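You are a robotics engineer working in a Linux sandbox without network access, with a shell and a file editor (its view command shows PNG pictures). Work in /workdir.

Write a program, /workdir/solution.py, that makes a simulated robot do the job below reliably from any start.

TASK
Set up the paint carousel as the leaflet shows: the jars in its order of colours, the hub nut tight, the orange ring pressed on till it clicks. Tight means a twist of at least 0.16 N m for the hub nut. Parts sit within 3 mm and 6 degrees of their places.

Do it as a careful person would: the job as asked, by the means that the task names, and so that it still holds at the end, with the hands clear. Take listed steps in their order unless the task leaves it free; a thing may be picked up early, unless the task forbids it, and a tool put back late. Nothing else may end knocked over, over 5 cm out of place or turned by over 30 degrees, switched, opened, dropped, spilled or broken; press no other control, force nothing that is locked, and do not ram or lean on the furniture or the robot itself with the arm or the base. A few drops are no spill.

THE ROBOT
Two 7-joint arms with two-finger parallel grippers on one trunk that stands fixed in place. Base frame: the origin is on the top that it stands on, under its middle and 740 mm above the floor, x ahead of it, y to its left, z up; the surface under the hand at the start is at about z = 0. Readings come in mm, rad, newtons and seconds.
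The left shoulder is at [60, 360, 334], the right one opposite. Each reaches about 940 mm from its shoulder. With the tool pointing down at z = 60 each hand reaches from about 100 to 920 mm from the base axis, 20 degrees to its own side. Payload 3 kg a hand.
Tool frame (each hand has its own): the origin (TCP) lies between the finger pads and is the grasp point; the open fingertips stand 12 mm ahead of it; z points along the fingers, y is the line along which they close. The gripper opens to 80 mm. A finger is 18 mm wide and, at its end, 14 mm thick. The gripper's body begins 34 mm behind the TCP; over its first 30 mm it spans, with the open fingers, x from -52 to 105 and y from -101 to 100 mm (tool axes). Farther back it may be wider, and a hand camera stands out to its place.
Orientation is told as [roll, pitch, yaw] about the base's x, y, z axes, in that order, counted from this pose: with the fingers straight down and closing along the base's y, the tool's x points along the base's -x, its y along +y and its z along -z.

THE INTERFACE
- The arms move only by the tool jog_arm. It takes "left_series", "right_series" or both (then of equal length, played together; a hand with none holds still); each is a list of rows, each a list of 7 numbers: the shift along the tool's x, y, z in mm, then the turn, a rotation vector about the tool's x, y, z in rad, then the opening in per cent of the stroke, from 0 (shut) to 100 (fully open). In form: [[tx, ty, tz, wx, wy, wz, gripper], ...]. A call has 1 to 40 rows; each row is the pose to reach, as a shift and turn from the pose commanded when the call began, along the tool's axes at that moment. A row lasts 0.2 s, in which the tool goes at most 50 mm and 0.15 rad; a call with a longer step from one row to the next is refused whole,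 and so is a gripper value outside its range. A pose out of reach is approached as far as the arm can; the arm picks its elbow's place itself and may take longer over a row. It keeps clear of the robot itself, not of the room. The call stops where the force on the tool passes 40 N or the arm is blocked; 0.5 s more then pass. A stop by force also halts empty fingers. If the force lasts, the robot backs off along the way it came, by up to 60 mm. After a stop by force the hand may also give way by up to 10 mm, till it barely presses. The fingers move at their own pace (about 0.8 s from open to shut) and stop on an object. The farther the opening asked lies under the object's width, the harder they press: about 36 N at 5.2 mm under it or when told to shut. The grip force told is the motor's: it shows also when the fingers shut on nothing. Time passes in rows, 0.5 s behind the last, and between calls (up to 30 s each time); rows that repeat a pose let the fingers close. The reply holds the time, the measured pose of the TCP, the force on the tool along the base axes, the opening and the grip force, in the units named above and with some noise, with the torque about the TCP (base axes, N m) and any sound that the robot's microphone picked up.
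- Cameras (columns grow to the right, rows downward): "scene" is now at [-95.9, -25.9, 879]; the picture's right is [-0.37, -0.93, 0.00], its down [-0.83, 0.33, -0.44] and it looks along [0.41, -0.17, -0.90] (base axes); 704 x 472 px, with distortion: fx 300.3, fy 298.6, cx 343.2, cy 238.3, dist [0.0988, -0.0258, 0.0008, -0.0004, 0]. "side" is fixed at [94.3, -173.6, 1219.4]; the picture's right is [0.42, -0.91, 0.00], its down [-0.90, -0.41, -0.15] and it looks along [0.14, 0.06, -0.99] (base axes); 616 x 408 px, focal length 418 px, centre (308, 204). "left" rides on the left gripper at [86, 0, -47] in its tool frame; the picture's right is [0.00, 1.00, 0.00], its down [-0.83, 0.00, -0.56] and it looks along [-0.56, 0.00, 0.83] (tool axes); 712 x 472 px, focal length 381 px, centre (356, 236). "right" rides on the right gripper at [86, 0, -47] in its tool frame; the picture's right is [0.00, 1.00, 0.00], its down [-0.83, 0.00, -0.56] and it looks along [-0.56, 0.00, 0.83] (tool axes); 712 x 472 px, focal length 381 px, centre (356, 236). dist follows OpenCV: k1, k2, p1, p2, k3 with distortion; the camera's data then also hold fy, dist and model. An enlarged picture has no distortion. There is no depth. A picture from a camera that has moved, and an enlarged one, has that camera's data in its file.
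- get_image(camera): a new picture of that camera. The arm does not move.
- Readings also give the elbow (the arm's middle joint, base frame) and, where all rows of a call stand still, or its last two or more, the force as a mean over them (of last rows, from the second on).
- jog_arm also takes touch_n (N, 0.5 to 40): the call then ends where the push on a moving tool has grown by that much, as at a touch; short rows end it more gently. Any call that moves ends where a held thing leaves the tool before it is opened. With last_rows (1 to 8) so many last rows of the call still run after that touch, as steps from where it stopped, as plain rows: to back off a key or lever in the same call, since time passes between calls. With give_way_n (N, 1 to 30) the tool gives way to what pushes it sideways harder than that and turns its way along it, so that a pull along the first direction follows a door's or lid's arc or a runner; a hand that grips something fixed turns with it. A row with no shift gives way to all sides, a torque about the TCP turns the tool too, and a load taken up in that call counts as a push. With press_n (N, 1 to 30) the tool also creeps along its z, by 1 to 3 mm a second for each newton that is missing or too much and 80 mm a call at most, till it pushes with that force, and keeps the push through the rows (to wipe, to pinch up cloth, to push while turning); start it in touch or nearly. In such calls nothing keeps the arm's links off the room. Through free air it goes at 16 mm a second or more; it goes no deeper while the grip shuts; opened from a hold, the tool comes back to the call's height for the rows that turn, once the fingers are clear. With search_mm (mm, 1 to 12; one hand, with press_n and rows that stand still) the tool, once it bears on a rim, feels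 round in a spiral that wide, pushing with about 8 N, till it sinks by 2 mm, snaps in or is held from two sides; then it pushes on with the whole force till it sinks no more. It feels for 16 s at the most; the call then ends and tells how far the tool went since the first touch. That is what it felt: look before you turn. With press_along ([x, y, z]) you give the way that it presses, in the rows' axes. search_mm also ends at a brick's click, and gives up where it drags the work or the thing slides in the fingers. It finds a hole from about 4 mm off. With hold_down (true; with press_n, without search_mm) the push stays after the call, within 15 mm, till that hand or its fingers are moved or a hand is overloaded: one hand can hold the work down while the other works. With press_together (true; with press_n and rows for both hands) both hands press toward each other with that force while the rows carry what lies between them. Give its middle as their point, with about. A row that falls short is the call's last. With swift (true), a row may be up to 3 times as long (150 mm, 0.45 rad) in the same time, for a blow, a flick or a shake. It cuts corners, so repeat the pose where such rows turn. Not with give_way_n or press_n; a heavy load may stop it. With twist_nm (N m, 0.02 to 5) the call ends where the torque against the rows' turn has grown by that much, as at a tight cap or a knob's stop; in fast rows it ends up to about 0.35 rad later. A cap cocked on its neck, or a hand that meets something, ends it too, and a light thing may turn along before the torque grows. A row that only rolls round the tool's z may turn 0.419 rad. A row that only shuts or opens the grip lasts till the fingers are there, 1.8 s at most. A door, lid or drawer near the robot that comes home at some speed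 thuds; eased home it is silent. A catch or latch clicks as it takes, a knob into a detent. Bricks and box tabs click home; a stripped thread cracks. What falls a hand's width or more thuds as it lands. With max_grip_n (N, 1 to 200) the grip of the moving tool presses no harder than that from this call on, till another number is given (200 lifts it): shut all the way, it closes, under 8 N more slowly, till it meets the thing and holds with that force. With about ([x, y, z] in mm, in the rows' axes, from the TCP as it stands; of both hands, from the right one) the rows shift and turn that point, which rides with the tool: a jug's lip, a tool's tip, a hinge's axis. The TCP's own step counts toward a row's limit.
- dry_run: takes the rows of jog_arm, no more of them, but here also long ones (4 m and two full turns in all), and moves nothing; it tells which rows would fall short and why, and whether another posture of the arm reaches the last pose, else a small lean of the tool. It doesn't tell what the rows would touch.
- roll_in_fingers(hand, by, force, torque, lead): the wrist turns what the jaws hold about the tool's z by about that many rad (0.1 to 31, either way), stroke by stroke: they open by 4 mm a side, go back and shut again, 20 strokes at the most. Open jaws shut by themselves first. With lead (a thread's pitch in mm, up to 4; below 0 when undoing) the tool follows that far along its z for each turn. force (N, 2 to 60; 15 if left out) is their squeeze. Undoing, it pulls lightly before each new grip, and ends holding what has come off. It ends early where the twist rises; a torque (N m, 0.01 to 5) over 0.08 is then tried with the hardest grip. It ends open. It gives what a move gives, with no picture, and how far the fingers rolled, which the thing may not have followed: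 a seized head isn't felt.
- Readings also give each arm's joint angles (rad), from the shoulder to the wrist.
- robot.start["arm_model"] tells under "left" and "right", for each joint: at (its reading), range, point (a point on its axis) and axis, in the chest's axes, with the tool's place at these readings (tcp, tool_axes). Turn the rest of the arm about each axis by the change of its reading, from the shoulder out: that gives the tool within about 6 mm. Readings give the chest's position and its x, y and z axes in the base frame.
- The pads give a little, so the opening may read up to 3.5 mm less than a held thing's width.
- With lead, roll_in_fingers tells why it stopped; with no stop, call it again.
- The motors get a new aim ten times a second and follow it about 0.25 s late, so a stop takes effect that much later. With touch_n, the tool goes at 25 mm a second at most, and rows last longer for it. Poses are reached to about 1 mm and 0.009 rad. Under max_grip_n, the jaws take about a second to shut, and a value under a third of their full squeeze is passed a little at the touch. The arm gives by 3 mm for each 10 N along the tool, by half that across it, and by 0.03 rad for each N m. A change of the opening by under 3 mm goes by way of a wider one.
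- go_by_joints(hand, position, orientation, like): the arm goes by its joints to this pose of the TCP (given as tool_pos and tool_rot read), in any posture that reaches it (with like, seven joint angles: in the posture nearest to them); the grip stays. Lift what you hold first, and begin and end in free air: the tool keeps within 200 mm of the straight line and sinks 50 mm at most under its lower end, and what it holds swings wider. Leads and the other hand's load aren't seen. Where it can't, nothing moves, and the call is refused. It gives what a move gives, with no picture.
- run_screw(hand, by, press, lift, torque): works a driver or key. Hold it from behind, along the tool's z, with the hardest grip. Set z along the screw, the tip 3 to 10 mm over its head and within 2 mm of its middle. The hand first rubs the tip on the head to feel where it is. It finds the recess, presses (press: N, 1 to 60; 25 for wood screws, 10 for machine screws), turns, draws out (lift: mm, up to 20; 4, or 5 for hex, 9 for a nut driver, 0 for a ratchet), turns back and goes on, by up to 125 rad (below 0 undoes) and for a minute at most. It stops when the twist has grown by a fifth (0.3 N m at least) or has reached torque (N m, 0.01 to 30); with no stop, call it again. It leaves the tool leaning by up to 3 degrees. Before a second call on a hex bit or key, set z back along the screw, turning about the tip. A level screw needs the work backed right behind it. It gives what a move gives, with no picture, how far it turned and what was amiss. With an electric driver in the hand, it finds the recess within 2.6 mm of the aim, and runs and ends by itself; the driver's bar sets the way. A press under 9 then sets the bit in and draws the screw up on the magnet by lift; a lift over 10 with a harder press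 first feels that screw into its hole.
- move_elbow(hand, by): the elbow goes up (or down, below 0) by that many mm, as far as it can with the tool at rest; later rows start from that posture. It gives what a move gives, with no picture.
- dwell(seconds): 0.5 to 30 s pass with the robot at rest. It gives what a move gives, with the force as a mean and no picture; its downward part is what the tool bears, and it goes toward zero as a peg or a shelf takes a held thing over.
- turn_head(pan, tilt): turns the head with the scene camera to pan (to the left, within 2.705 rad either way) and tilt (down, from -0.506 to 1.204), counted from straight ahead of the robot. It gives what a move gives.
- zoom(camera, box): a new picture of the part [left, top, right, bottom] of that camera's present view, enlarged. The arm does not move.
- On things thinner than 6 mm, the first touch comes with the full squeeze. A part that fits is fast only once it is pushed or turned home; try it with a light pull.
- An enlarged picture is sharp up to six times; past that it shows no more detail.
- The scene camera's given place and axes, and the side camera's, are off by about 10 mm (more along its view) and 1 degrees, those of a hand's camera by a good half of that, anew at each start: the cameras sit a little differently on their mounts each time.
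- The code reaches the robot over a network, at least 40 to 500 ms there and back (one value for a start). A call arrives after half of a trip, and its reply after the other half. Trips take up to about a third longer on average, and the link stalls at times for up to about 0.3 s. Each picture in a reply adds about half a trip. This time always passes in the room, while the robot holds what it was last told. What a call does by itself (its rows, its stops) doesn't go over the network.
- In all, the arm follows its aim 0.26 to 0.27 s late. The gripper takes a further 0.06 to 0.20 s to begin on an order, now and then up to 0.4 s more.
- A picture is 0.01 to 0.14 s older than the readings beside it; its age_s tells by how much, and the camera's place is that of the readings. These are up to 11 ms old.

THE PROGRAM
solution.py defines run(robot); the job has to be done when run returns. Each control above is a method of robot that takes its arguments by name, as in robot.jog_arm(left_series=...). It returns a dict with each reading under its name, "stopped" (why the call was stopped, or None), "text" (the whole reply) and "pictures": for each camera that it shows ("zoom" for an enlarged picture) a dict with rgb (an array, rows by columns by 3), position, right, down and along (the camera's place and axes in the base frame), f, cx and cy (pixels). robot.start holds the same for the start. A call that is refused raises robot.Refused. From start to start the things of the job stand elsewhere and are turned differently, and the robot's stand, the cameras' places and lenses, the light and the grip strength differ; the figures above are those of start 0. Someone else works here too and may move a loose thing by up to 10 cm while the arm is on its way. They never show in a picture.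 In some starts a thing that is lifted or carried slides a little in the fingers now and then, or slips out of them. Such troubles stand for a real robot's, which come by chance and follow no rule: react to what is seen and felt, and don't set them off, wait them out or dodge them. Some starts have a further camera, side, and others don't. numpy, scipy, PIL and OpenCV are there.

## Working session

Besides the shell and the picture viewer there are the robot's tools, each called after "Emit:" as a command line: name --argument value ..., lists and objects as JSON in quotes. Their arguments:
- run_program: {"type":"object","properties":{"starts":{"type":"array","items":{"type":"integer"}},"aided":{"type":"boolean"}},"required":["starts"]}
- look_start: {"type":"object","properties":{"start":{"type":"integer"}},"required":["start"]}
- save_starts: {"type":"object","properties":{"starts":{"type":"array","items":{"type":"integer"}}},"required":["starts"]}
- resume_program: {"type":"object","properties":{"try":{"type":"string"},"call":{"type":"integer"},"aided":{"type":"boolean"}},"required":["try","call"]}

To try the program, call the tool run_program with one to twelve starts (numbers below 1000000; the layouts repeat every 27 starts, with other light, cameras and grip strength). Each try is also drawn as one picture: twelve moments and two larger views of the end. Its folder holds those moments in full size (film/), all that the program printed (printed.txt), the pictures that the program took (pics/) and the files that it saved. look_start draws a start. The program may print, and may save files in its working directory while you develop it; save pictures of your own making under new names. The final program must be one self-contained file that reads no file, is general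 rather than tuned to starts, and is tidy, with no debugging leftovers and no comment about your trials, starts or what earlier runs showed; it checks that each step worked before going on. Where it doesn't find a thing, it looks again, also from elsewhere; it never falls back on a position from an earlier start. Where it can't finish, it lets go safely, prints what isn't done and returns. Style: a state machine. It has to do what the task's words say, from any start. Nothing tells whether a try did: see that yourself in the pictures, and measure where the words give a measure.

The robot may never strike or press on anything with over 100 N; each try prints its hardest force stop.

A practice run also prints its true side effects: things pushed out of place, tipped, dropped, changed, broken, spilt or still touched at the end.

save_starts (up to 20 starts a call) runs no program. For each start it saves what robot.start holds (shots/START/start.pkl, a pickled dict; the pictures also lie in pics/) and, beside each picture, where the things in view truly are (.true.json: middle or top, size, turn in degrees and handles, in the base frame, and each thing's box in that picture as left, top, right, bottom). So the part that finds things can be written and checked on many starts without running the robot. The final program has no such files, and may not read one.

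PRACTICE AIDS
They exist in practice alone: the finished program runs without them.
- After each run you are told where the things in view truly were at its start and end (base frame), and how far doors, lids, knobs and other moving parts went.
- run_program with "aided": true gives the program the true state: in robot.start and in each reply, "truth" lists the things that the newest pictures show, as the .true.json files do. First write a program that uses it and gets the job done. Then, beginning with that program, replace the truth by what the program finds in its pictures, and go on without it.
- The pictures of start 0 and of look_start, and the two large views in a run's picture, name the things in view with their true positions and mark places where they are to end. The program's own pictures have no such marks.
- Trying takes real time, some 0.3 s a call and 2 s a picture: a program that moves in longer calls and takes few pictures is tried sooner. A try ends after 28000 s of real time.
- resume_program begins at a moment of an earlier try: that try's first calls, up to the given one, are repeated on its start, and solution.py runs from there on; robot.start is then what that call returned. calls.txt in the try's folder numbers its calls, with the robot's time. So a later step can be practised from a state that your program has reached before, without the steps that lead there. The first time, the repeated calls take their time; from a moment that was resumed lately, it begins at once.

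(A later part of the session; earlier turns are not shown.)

```bash
cd /workdir && cat src/h_job.py dev/suffix.py dev/lib.py dev/tr.py; cat /tmp/t10.py /tmp/t11.py; ls; ls runs 2>/dev/null | tail -30
```

```text
# ---------------------------------------------------------------- the job

# Where the cameras look over the table from: side, the camera's place, the tool's pitch and yaw.
SURVEY = [("left", (400, 380, 480), 0.35, 0), ("left", (200, 170, 480), 0.6, 0),
          ("right", (200, -170, 480), 0.6, 0), ("right", (400, -250, 480), 0.35, 0)]
CORNERS = [("left", (330, 600, 420), 0.6, 0.9), ("left", (480, 200, 420), 0.5, -1.5),
           ("right", (480, -200, 420), 0.5, 1.5), ("right", (330, -600, 420), 0.6, -0.9)]
PATIENCE = 8  # troubles with one part before the job is given up


class GiveUp(Exception):
    """The job cannot be finished."""


class Job:
    """The state machine: each state is a method that returns the next one."""

    def __init__(self, robot):
        self.arms = [Arm(robot, side) for side in ("left", "right")]
        self.arm, self.room, self.views = None, Room(), []
        self.name, self.aside, self.move = None, False, None
        self.held, self.held_as_seen, self.goal = None, None, None
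        self.troubles, self.asides, self.hemmed_in, self.centrings = Counter(), Counter(), [], 0

    def run(self):
        state = self.wake
        while state:
            try:
                state = state()
            except Trouble as trouble:
                print(f"{self.name or 'setting out'}: {trouble}")
                self.troubles[self.name] += 1
                state = self.recover if self.troubles[self.name] <= PATIENCE else self.finish
            except GiveUp as reason:
                print(reason)
                state = self.finish

    # -- moving about and looking

    @property
    def grip(self):
        return GRIPS[kind_of(self.name)]

    def use(self, arm):
        """Makes this the arm at work; the other one goes to its rest."""
        if self.arm not in (None, arm):
            self.park()
        self.arm = arm

    def park(self):
        if offset(self.arm.pose, self.arm.rest)[0] > 20 and not self.travel(self.arm.rest):
            raise Trouble(f"the {self.arm.side} arm has no way to its rest")

    def rise(self):
        """Takes the hand up to the travel height by the clearest way that the arm can go."""
        arm, bodies = self.arm, self.room.bodies(but=[self.name])
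        if arm.pose.p[2] > TRAVEL_HEIGHT - 10:
            return
        back = -arm.pose.R[:, 2] if arm.pose.p[2] < HOVER else 0 * UP
        ways = [[hover, top] for top, hover, _ in ladders(arm, arm.pose, back)]
        for way in sorted(ways, key=lambda way: -clearance(way, hand_points(arm.aim), bodies, 8.0)):
            if arm.can_follow(way):
                return arm.go(way)

    def travel(self, pose):
        """Takes the empty hand to a pose at the travel height or over it, if there is a way."""
        self.rise()
        arm, bodies = self.arm, self.room.bodies()
        points = hand_points(arm.aim)
        here, there = clearance([arm.pose], points, bodies), clearance([pose], points, bodies)
        for stops in routes(arm, arm.pose, pose):
            path = arm.swing([arm.pose] + stops)
            if there > 5 and clearance([arm.pose] + path, points, bodies) >= min(here, there, 12) - 3:
                if all(arm.jump(stop) for stop in stops):
                    return True
                path = arm.swing([arm.pose] + stops)
                if arm.can_follow(path):
                    arm.go(path)
                    return True
        return False

    def look_from(self, pose):
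        if not (self.arm.can_reach(pose) and self.travel(pose)):
            return []
        if self.arm.aim < Arm.STROKE:
            self.arm.open(Arm.STROKE)
        return [self.arm.look()]

    def look_round(self, stations):
        views = []
        for side, place, pitch, yaw in stations:
            self.use(next(arm for arm in self.arms if arm.side == side))
            views += self.look_from(camera_pose(np.array(place), 0, yaw, pitch))
        return views

    def look_at(self, point, distance, count):
        """Pictures of a point from above, from different sides."""
        self.use(min(self.arms, key=lambda arm: reach_cost(arm, point) + (arm is not self.arm)))
        poses = [camera_pose(point, distance, yaw, 0.35) for yaw in np.arange(12) * np.pi / 6]
        views = []
        for _, pose in rated(self.arm, poses, hand_points(Arm.STROKE), self.room.bodies()):
            if len(views) < count and all(offset(pose, view.tool)[1] > 1.3 for view in views):
                views += self.look_from(pose)
        return views

    def near(self, point, but=()):
        return [body for body in self.room.bodies(but) if body.distance(point) < 200]

    def identify(self, views):
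        """Brings the loose parts' poses up to date with what these views show."""
        room = self.room
        if "turntable" not in room.parts:
            pose = find_turntable(views, room.fixed())
            room.parts.update({"turntable": pose} if pose else {})
        loose = [name for name in room.waiting() if name != "turntable"]
        known = room.bodies(but=loose)
        names = [name for name in loose if name not in room.parts
                 or tone_at(views, room.parts[name].world(face_points(name)), known) is not None]
        if names:
            room.parts.update(named(sightings(views, names, known), names, room.parts))
        print("   parts", {n: p.p[:2].round().tolist() for n, p in room.parts.items() if n in names})  # dev

    def recognise(self, views, name, pose):
        """The pose of a standing part that should be at `pose`, or None if the views don't show it there."""
        blockers = self.near(pose.p, but=[name])
        fit = fit_pose(views, SHAPES[name], pose, level_freedoms(name), (6, 4, 2, 1.5), blockers)
        tone = None if name == "turntable" else tone_at(views, fit.pose.world(face_points(name)), blockers)
        print("   recognise", name, fit.pose.p, fit.pose.p - pose.p, "%.3f q %.2f n %d" % (wrap(fit.pose.yaw - pose.yaw), *fit[1:]), tone, tone is not None and tone_gap(tone, name))  # dev
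        return fit.pose if fit.quality > 0.35 and (tone is None or tone_gap(tone, name) < 5) else None

    def is_in_place(self, views, name):
        place = self.room.place_of(name)
        seen = self.recognise(views, name, place)
        return bool(seen) and offset(seen, place)[0] < (2.5 if name == "bearing" else 3.5)

    def check_carousel(self, views, blockers=()):
        """Measures how the mounted turntable is turned; it has some play on its shaft."""
        room = self.room
        blockers = [*blockers, *(room.body(name) for name in room.mounted & {"nut"})]
        fit = fit_pose(views, room.carousel(), room.parts["turntable"], SLIDE_AND_SPIN, (8, 5, 3, 2, 1.5), blockers)
        print("   carousel %.2f deg q %.2f n %d" % (np.degrees(wrap(fit.pose.yaw - self.room.place_of("turntable").yaw)), *fit[1:]))  # dev
        place = room.place_of("turntable")
        if fit.quality < 0.25 or offset(fit.pose, place)[0] > 3:
            raise Trouble("the turntable is not seen in its place")
        room.turn_carousel(Pose((fit.pose.p + place.p) / 2, fit.pose.R))

    def in_hand(self, view, guess):
        """Fits the held part's pose in the tool's frame."""
        freedoms = (0, 2, 4, 5) if self.name == "turntable" else (2,)
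        fit = fit_pose([view], SHAPES[self.name], view.tool * guess, freedoms, (5, 3, 2, 1, 1), about=view.tool)
        return fit._replace(pose=view.tool.inverse() * fit.pose)

    def is_holding(self):
        return self.held is not None and self.arm.aim == 0 and -4.5 < self.arm.opening - self.grip.width < 3

    # -- states: getting to know the table

    def wake(self):
        for arm in self.arms:
            arm.go([arm.pose.at_height(arm.rest.p[2])])
        for arm in sorted(self.arms, key=lambda arm: -arm.sign * arm.pose.p[1]):
            self.use(arm)
        return self.survey

    def survey(self):
        self.views = self.look_round(SURVEY)
        self.room.base = find_base(self.views) or find_base(self.views + self.look_round(CORNERS))
        if not self.room.base:
            raise Trouble("the carousel's base is not seen")
        self.room.cards = find_cards(self.views, self.room.fixed())
        return self.calibrate

    def calibrate(self):
        """Learns how each camera sits on its hand, and where exactly the base is."""
        fits = []
        for arm in sorted(self.arms, key=lambda arm: arm is not self.arm):
            self.use(arm)
            radius, azimuth = arm.polar(self.room.base * Pose([0, -55, 0]))[:2]
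            views = [view for view in self.views if view.lens is arm.lens]
            for wrist, z in ((1.4, 220), (-0.2, 185), (-1.8, 220)):
                views += self.look_from(arm.from_polar([max(radius, 350), azimuth, z, 0, 0.25, arm.sign * wrist]))
            fits.append(fit_mount(views, arm.lens, self.room.base, ROBOT))
            print("  ", arm.side, len(views), fits[-1].pose.p, fits[-1].pose.yaw, fits[-1][1:], arm.lens.mount.p, 1000 * rotvec_of(arm.lens.mount.R))  # dev
        a, b = (fit.pose for fit in fits)
        if min(fit.quality for fit in fits) < 0.4 or offset(a, b)[0] > 3:
            raise Trouble("the two cameras disagree about the base")
        self.room.base = Pose((a.p + b.p) / 2, spun(a.yaw + wrap(b.yaw - a.yaw) / 2))
        return self.locate

    def locate(self):
        self.room.cards = []
        self.room.cards = find_cards(self.views, self.room.fixed())
        self.identify(self.views)
        return self.choose

    def search(self):
        """Looks for a part that is not where it was thought to be: near by, then everywhere."""
        last = self.room.parts.pop(self.name, None)
        if last:
            self.identify(self.look_at(last.at_height(20).p, 330, 2))
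        if last and self.name not in self.room.parts:
            self.views = self.look_round(SURVEY)
            self.identify(self.views)
        for station in CORNERS:
            if self.name not in self.room.parts:
                self.identify(self.look_round([station]))
        if self.name not in self.room.parts:
            raise GiveUp(f"{self.name}: it is not to be seen anywhere")
        return self.choose

    # -- states: moving one part

    def choose(self):
        """The next step of the leaflet; what the turntable would cover is set aside before that one."""
        room = self.room
        waiting = room.waiting()
        if not waiting:
            return self.inspect
        unseen = [name for name in waiting if name not in room.parts]
        if unseen:
            self.name = unseen[0]
            return self.search
        covered = (name for name in waiting[1:] if waiting[0] == "turntable" and room.will_be_covered(name, self.arms))
        self.name = next(covered, waiting[0])
        self.aside, self.hemmed_in = False, []
        return self.plan if self.name == waiting[0] else self.set_aside

    def goals(self, arm):
        if self.aside:
            spots = self.room.free_spots(self.name, arm, self.arms, self.views)
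            return [goal for spot in spots for goal in turns_of(Pose(spot), 12)]
        place = self.room.place_of(self.name).shifted(DROPS.get(self.name, 0) * UP)
        return turns_of(place, LIKENESS.get(self.name, 24))

    def plan(self):
        """Finds an arm and a grasp. A part that cannot go straight to its place is set aside first."""
        planners = [Planner(arm, self.room, self.name, self.goals(arm)) for arm in self.arms]
        for tilt in TILTS if self.aside else TILTS[:1]:
            offers = [(planner, picks) for planner in planners if (picks := planner.picks(tilt))]
            print("   offers", tilt, "aside" * self.aside, [(p.arm.side, len(k), round(k[0][0], 1)) for p, k in offers])  # dev
            for planner, picks in sorted(offers, key=lambda offer: offer[1][0][0] + (offer[0].arm is not self.arm)):
                self.use(planner.arm)
                self.move = planner.search(picks, self.travel)
                if self.move:
                    return self.approach
        if self.name in self.room.mounted:
            return self.finish
        return self.make_room if self.aside or any(p.is_crowded_out for p in planners) else self.set_aside

    def set_aside(self):
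        self.aside = True
        self.asides[self.name] += 1
        if self.asides[self.name] > PATIENCE:
            raise GiveUp(f"{self.name}: no arm can take it to its place")
        return self.plan

    def make_room(self):
        """Turns to the neighbour that keeps the hand from the part, or from its place."""
        room = self.room
        self.hemmed_in.append(self.name)
        crowded = room.parts[self.name] if self.aside else room.place_of(self.name)
        neighbour = room.nearest_loose(crowded.p, but=self.hemmed_in)
        if not neighbour:
            raise GiveUp(f"{self.hemmed_in[0]}: no arm can get at it")
        self.name = neighbour
        return self.set_aside

    def approach(self):
        """Comes down to over the part and looks whether it is still there."""
        _, hover, _ = self.move.ladder
        self.arm.aim = self.grip.wide
        self.arm.go([hover])
        believed = self.room.parts[self.name]
        seen = self.recognise([self.arm.look()], self.name, believed)
        if not seen:
            raise Trouble("it is no longer where it was")
        self.room.parts[self.name] = seen
        if offset(seen, believed)[0] > 6:
            return self.plan
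        self.move.ladder[2] = seen * believed.inverse() * self.move.ladder[2]
        return self.grasp

    def grasp(self):
        arm, pick, self.goal = self.arm, self.move.ladder[2], None
        if arm.lower(pick, -pick.R[:, 2]) > 2.5:
            raise Trouble("the fingers met something on their way down")
        arm.shut(self.grip.force)
        self.held = arm.pose.inverse() * self.room.parts[self.name]
        self.held.p[1] = 0.0
        if not self.is_holding():
            raise Trouble("the fingers did not close on it")
        if self.name in self.room.mounted:
            return self.centre
        fit = self.in_hand(arm.look(), self.held)
        print("   held", self.held.p, "seen", fit.pose.p, rotvec_of(fit.pose.R @ self.held.R.T), fit[1:])  # dev
        if fit.quality < 0.25:
            raise Trouble("it is not seen between the fingers")
        self.held_as_seen, self.goal = fit.pose, self.move.goal
        return self.carry

    def carry(self):
        top, hover, _ = self.move.ladder
        self.arm.go([hover], step=20.0)
        self.arm.go([top] + self.move.route, step=30.0)
        return self.align

    def align(self):
        """Over the goal: looks how the part lies in the fingers and, for a jar, where its socket is."""
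        view = self.arm.look()
        fit = self.in_hand(view, self.held_as_seen)
        slide, tilt = offset(fit.pose, self.held_as_seen)
        print("   slid", fit.pose.p - self.held_as_seen.p, rotvec_of(fit.pose.R @ self.held_as_seen.R.T), fit[1:])  # dev
        if fit.quality < 0.25 or not self.is_holding():
            raise Trouble("it is not seen between the fingers")
        if slide > 1.5 or tilt > 0.04:
            self.held, self.held_as_seen = fit.pose * self.held_as_seen.inverse() * self.held, fit.pose
        if self.aside:
            return self.set_down
        if self.name in JARS:
            self.check_carousel([view], [Body(JAR, view.tool * self.held)])
            self.goal = Pose(self.room.place_of(self.name).p, self.goal.R)
        return {"nut": self.thread, "ring": self.snap_on}.get(self.name, self.seat)

    def put(self):
        return self.goal * self.held.inverse()

    def set_down(self):
        if self.arm.lower(self.put().shifted(-1.5 * UP)) > 6:
            raise Trouble("it met something on its way down to the table")
        return self.release

    def seat(self):
        """Lowers the part into its place; if it binds, pushes, and then feels round for the way in."""
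        arm, put = self.arm, self.put()
        arm.lower(put)
        for force, options in ((8, {}), (10, {"search_mm": 5})):
            if arm.pose.p[2] - put.p[2] > 1.5 and self.name not in DROPS:
                arm.press(force, **options)
        print("   seat", arm.pose.p - put.p)  # dev
        if arm.pose.p[2] - put.p[2] > 2.5:
            raise Trouble("it does not go into its place")
        return self.release

    def regrip(self, force):
        """Lets go of the nut, turns the wrist back and takes hold again."""
        arm = self.arm
        arm.open(self.grip.loose)
        arm.twist(min(arm.free_turn - 5.0, 0), step=0.4)
        arm.go([Pose([*self.goal.p[:2], arm.pose.p[2]], tool_axes(0, 0, tool_angles(arm.pose.R)[2]))])
        arm.shut(force)
        if not self.is_holding():
            raise Trouble("the fingers did not close on it")

    def thread(self):
        """Sets the nut on the stud and runs it down until it bears."""
        arm = self.arm
        if not 5 < arm.lower(self.put().shifted(4 * UP)) + 4 < 11:
            raise Trouble("it does not meet the stud as it should")
        arm.twist(min(1.5, arm.free_turn - 0.2), step=0.15, press_n=3)
        for _ in range(12):
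            if arm.twist(min(4.6, arm.free_turn - 0.2), THREAD_PITCH, twist_nm=0.1):
                return self.tighten
            self.regrip(self.grip.force)
        raise Trouble("it does not come to bear")

    def tighten(self):
        arm = self.arm
        arm.shut(200)
        for _ in range(30):
            if arm.free_turn < 0.3:
                self.regrip(200)
            arm.twist(0.06)
            if arm.read("moment")[2] >= TIGHT:
                return self.release
        raise Trouble("it does not get tight")

    def snap_on(self):
        """Presses the ring onto the cup until it clicks; from on top if the grip is not enough."""
        arm, put = self.arm, self.put()
        arm.sounds.clear()
        if arm.lower(put) > 6:
            raise Trouble("it does not sit on the cup's rim")
        for force in (15, 20):
            if not arm.sounds:
                arm.press(force)
        if not arm.sounds:
            arm.open(self.grip.loose)
            arm.go([put.shifted(25 * UP)])
            arm.open(34)
            arm.lower(put.shifted(8 * UP))
            arm.press(30)
            arm.go([put.shifted(25 * UP)])
        if not arm.sounds:
            raise Trouble("it does not click")
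        return self.release

    def release(self):
        arm = self.arm
        arm.open(self.grip.loose)
        self.held = None
        self.room.parts[self.name] = self.goal.shifted(0 * UP if self.aside else -DROPS.get(self.name, 0) * UP)
        arm.go([arm.pose.shifted(HOVER * UP)], step=15.0)
        return self.verify

    def verify(self):
        room, name, views = self.room, self.name, [self.arm.look()]
        if self.aside:
            seen = self.recognise(views, name, room.parts[name])
            if not seen:
                raise Trouble("it is not seen where it was set down")
            room.parts[name] = seen
            return self.choose
        if name in (*JARS, "turntable"):
            self.check_carousel(views, [room.body(name)] if name in JARS else [])
        if name != "turntable":
            room.parts[name] = room.place_of(name)
            if not self.is_in_place(views, name):
                raise Trouble("it is not seen in its place")
        room.mounted.add(name)
        return self.choose

    # -- states: after a trouble, and at the end

    def recover(self):
        arm = self.arm
        if not self.room.parts:
            return self.survey
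        if self.is_holding():
            over_goal = self.goal and norm((arm.pose.p - self.put().p)[:2]) < 20
            if over_goal and arm.follow([self.put().shifted(HOVER * UP)], touch_n=12):
                return self.release
            return self.align if over_goal and self.troubles[self.name] % 2 else self.put_back
        if self.held:
            self.room.parts[self.name], self.held = (arm.pose * self.held).at_height(0), None
        arm.open(self.grip.wide)
        return self.search

    def put_back(self):
        """Takes the part in the hand to a free spot, to be picked up anew."""
        self.rise()
        self.aside = True
        goals = self.goals(self.arm) + turns_of(self.room.parts[self.name], 12)
        planner = Planner(self.arm, self.room, self.name, goals)
        found = planner.route_for([], self.held, planner.puts(self.arm.pose, self.held))
        if not found:
            raise Trouble("there is no way to set it down")
        route, self.goal = found
        self.arm.go(route, step=30.0)
        return self.align

    def inspect(self):
        """Looks over the finished carousel."""
        room = self.room
        views = self.look_at(room.base.world([0, -60, 80]), 270, 2)
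        self.check_carousel(views)
        for name in ("nut", *JARS, "sponge", "ring"):
            if not self.is_in_place(views, name):
                self.name = name
                room.mounted.discard(name)
                raise Trouble("it is no longer seen in its place")
        if offset(room.parts["turntable"], room.place_of("turntable"))[1] > 0.02 and self.centrings < 4:
            self.name, self.aside = "turntable", False
            self.centrings += 1
            return self.plan
        return self.finish

    def centre(self):
        """Turns the mounted turntable to the middle of its play."""
        self.goal = self.room.place_of("turntable")
        self.arm.twist(wrap(self.room.parts["turntable"].yaw - self.goal.yaw), step=0.03)
        return self.release

    def finish(self):
        self.park()
        waiting = self.room.waiting()
        print("Not done: " + ", ".join(waiting) if waiting else "The carousel is set up.")
        return None


def run(robot):
    Job(robot).run()


# ---- dev only
import pickle as _pk, time as _tm, builtins as _bi, traceback as _tb
np.set_printoptions(precision=2,suppress=True,linewidth=200)
_LOG=open('log.txt','w'); _T0=_tm.time(); _N=[0]; _JOB=[None]
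def print(*a): _bi.print(*a,file=_LOG,flush=True)
class _Spy:
    def __init__(s,r): s.r=r; s.start=r.start; s.Refused=r.Refused; s.last=r.start; s.n=0; s.dry=0
    def __getattr__(s,name):
        def call(**k):
            if _tm.time()-_T0>2700: raise RuntimeError('WATCHDOG')
            try: r=getattr(s.r,name)(**k)
            except s.r.Refused as e: print('    REFUSED',name,str(e)[:200]); raise
            s.n+=1
            if name=='dry_run':
                s.dry+=1
                if 'fall short' in r['text']: print('    dry',len(list(k.values())[0]),r['text'][r['text'].index('fall short'):][:230].replace('\n',' '))
            elif name in('get_image','zoom'):
                pic=list(r['pictures'].values())[0]; _N[0]+=1
                e=dict(hand=k['camera'],pic=pic,truth=r.get('truth'),read={a:b for a,b in s.last.items() if a not in('pictures','text','truth','arm_model')},tag=_JOB[0].tag if _JOB[0] else '',name=getattr(_JOB[0],'name',None))
                ok,e['png']=cv2.imencode('.png',pic['rgb']); e['pic']={a:b for a,b in pic.items() if a!='rgb'}
                with open('views.pkl','ab') as f: _pk.dump(e,f)
                n=e['name']; TN={'thrust bearing':'bearing','rinse cup':'cup','brush scrubber':'scrubber','hub nut':'nut','blotting block':'sponge','splash ring':'ring'}
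                t=[t for t in e['truth'] or [] if TN.get(t['name'],t['name'].split()[0])==n]; h=k['camera']
                print('    pic',_N[0]-1,h,*[('TRUE',x['centre'],x['yaw'],x['tilt'],'in tool',Pose(s.last[h+'_tool_pos'],tool_axes(*s.last[h+'_tool_rot'])).local(x['centre']).round(1).tolist()) for x in t])
            else:
                s.last=r; h=k.get('hand') or ('left' if 'left_series' in k else 'right')
                x=[l for l in r['text'].split('\n') if l.startswith(('heard','stopped')) or 'out of reach' in l]
                print('   ',s.n,r['clock'],name[:3],h[0],len(k.get(h+'_series',[])),{a:b for a,b in k.items() if 'series' not in a and a not in('like','position','orientation','hand')} or '',r[h+'_tool_pos'],r[h+'_tool_rot'],'F',r[h+'_contact_force'],'Mz',r[h+'_moment'][2],'o',r[h+'_opening'],'q3',r[h+'_joint angles'][2],*[l[:130] for l in x])
            return r
        return call
def _wrap(name):
    f=getattr(Job,name)
    def g(self,*a,**k):
        if _tm.time()-_T0>2700: raise RuntimeError('WATCHDOG')
        self.tag=name; print(name.upper(),getattr(self,'name',''),'real %.0f'%(_tm.time()-_T0))
        try: return f(self,*a,**k)
        except Trouble as e: print('  TROUBLE',e); raise
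    g.__name__=name; setattr(Job,name,g)
for _n in 'wake survey calibrate locate choose plan make_room approach grasp carry align put_back seat set_down thread tighten snap_on release verify search recover inspect centre finish'.split():
    if hasattr(Job,_n): _wrap(_n)
def run(robot):
    spy=_Spy(robot); j=_JOB[0]=Job(spy); j.tag=''
    try: j.run()
    except Exception: print(_tb.format_exc()); _bi.print('CRASH',_tb.format_exc()[-300:])
    finally: _pk.dump({h:(a.lens.mount.p,a.lens.mount.R,a.lens.table) for h,a in zip(('left','right'),j.arms)}|{'base':j.room.base and (j.room.base.p,j.room.base.R)},open('state.pkl','wb'))
    _bi.print('left:',j.room.waiting(),dict(j.troubles)); print('END calls',spy.n,'dry',spy.dry,'real %.0f'%(_tm.time()-_T0))
import os,sys,glob,pickle,time
os.environ['OMP_NUM_THREADS']='1'; os.environ['OPENBLAS_NUM_THREADS']='1'
for f in sorted(glob.glob('/workdir/src/*.py')): exec(compile(open(f).read(),f,'exec'))
from PIL import Image
np.set_printoptions(precision=2,suppress=True,linewidth=200)
def mkview(e,lens):
    h=e['hand']; r=e['read']; return View(e['pic'],Pose(r[h+'_tool_pos'],tool_axes(*r[h+'_tool_rot'])),r[h+'_opening'],lens[h])
def lenses(): return {'left':Lens(),'right':Lens()}
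def draw(v,bodies,k=1,blockers=()):
    im=cv2.resize(np.uint8(v.image),None,fx=k,fy=k,interpolation=cv2.INTER_CUBIC)
    for b in bodies:
        P,_=b.shape.edges(b.pose.local(v.camera.p)); P=b.pose.world(P); P=P[v.shows(P,blockers)] if len(P) else P
        for u in v.project(P): cv2.circle(im,tuple(np.round((u+.5)*k-.5).astype(int)),1,(0,255,0),-1)
    return im
def sheet(ims,cols,name='/workdir/v/a.png',scale=1):
    ims=[cv2.resize(np.uint8(i if i.ndim==3 else np.dstack([i]*3)),None,fx=scale,fy=scale,interpolation=cv2.INTER_AREA) for i in ims]
    h=max(i.shape[0] for i in ims); w=max(i.shape[1] for i in ims); M=np.zeros((h*((len(ims)+cols-1)//cols),w*cols,3),np.uint8)
    for k,i in enumerate(ims): M[k//cols*h:k//cols*h+i.shape[0],k%cols*w:k%cols*w+i.shape[1]]=i
    Image.fromarray(M).save(name)
def load(run):
    L=[]
    with open(f'/workdir/runs/{run}/views.pkl','rb') as f:
        while True:
            try: e=pickle.load(f)
            except EOFError: return L
            e['pic']['rgb']=cv2.imdecode(e.pop('png'),1); L.append(e)
def calibrated(run):
    s=pickle.load(open(f'/workdir/runs/{run}/state.pkl','rb')); le=lenses()
    for h in le: le[h].mount=Pose(*s[h][:2]); le[h].table=s[h][2]
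    return le,Pose(*s['base'])
TN={'thrust bearing':'bearing','rinse cup':'cup','brush scrubber':'scrubber','hub nut':'nut','blotting block':'sponge','splash ring':'ring'}
def truths(e):
    return {TN.get(t['name'],t['name'].split()[0]):t for t in e['truth'] or []}
def tpose(t,n):
    yaw=np.radians(t['yaw'])-(np.pi/2 if n=='turntable' else 0)
    return Pose(np.array(t['centre'])-SHAPES[n].height/2*UP,spun(yaw))
import sys,re,glob
# usage: tr.py run [before] [after] [max]
run=sys.argv[1]; b,a,m=[int(x) for x in (sys.argv[2:]+['2','0','3'][len(sys.argv)-2:])]
for f in sorted(glob.glob(f'/workdir/runs/{run}*/log.txt')):
    L=open(f).read().split('\n'); k=0; print('==',f.split('/')[-2],L[-2][:80])
    for i,l in enumerate(L):
        if 'TROUBLE' in l or 'Traceback' in l:
            k+=1
            if k>m: continue
            for x in L[i-b:i+a+1]: print('  ',i,re.sub(r'np.float64\(([\d.]{4})\d*\)',r'\1',x.strip())[:230])
exec(open('/workdir/dev/lib.py').read())
run=sys.argv[1]; L=load(run); le,base=calibrated(run)
print(' '.join('%d:%s/%s'%(i,e['tag'][:3],(e['name'] or '')[:3]) for i,e in enumerate(L)))
ims=[]
for i in map(int,sys.argv[2:]):
    e=L[i]; v=mkview(e,le); im=e['pic']['rgb'].copy(); cv2.putText(im,'%d %s %s'%(i,e['tag'],e['name']),(5,20),0,.6,(255,0,0),2); ims.append(im)
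sheet(ims,3,scale=.8)
exec(open('/workdir/dev/lib.py').read())
for run in sys.argv[1:]:
  L=load(run); le,base=calibrated(run)
  print(L[14]['truth'][0])
  for i,e in enumerate(L):
    T=truths(e); n=e['name']
    if e['tag'] in('approach','verify') and n in T:
        v=mkview(e,le); tp=tpose(T[n],n); bl=[Body(SHAPES[k],tpose(t,k)) for k,t in T.items() if k!=n and k in SHAPES]
        f=fit_pose([v],SHAPES[n],tp,level_freedoms(n),(3,2,1.5,1),bl)
        print(i,e['hand'][0],e['tag'][:3],n,tp.p,'err tool',(f.pose.p-tp.p)@v.tool.R,'q %.2f'%f.quality,'yaw %.2f'%tool_angles(v.tool.R)[2],'cam',np.array(e['pic']['position'])-v.nominal.p)
__pycache__
build.sh
dev
pics
runs
shots
solution.py
src
start0
v
018_start0
019_start0
020_start0
021_start0
022_start0
023_start0
024_start0
025_start0
026_start27
026_start28
026_start29
026_start30
026_start31
026_start32
026_start33
026_start34
026_start35
026_start36
026_start37
026_start38
027_start0
027_start4
028_start1
028_start2
028_start3
028_start5
028_start6
028_start7
028_start8
028_start9
```

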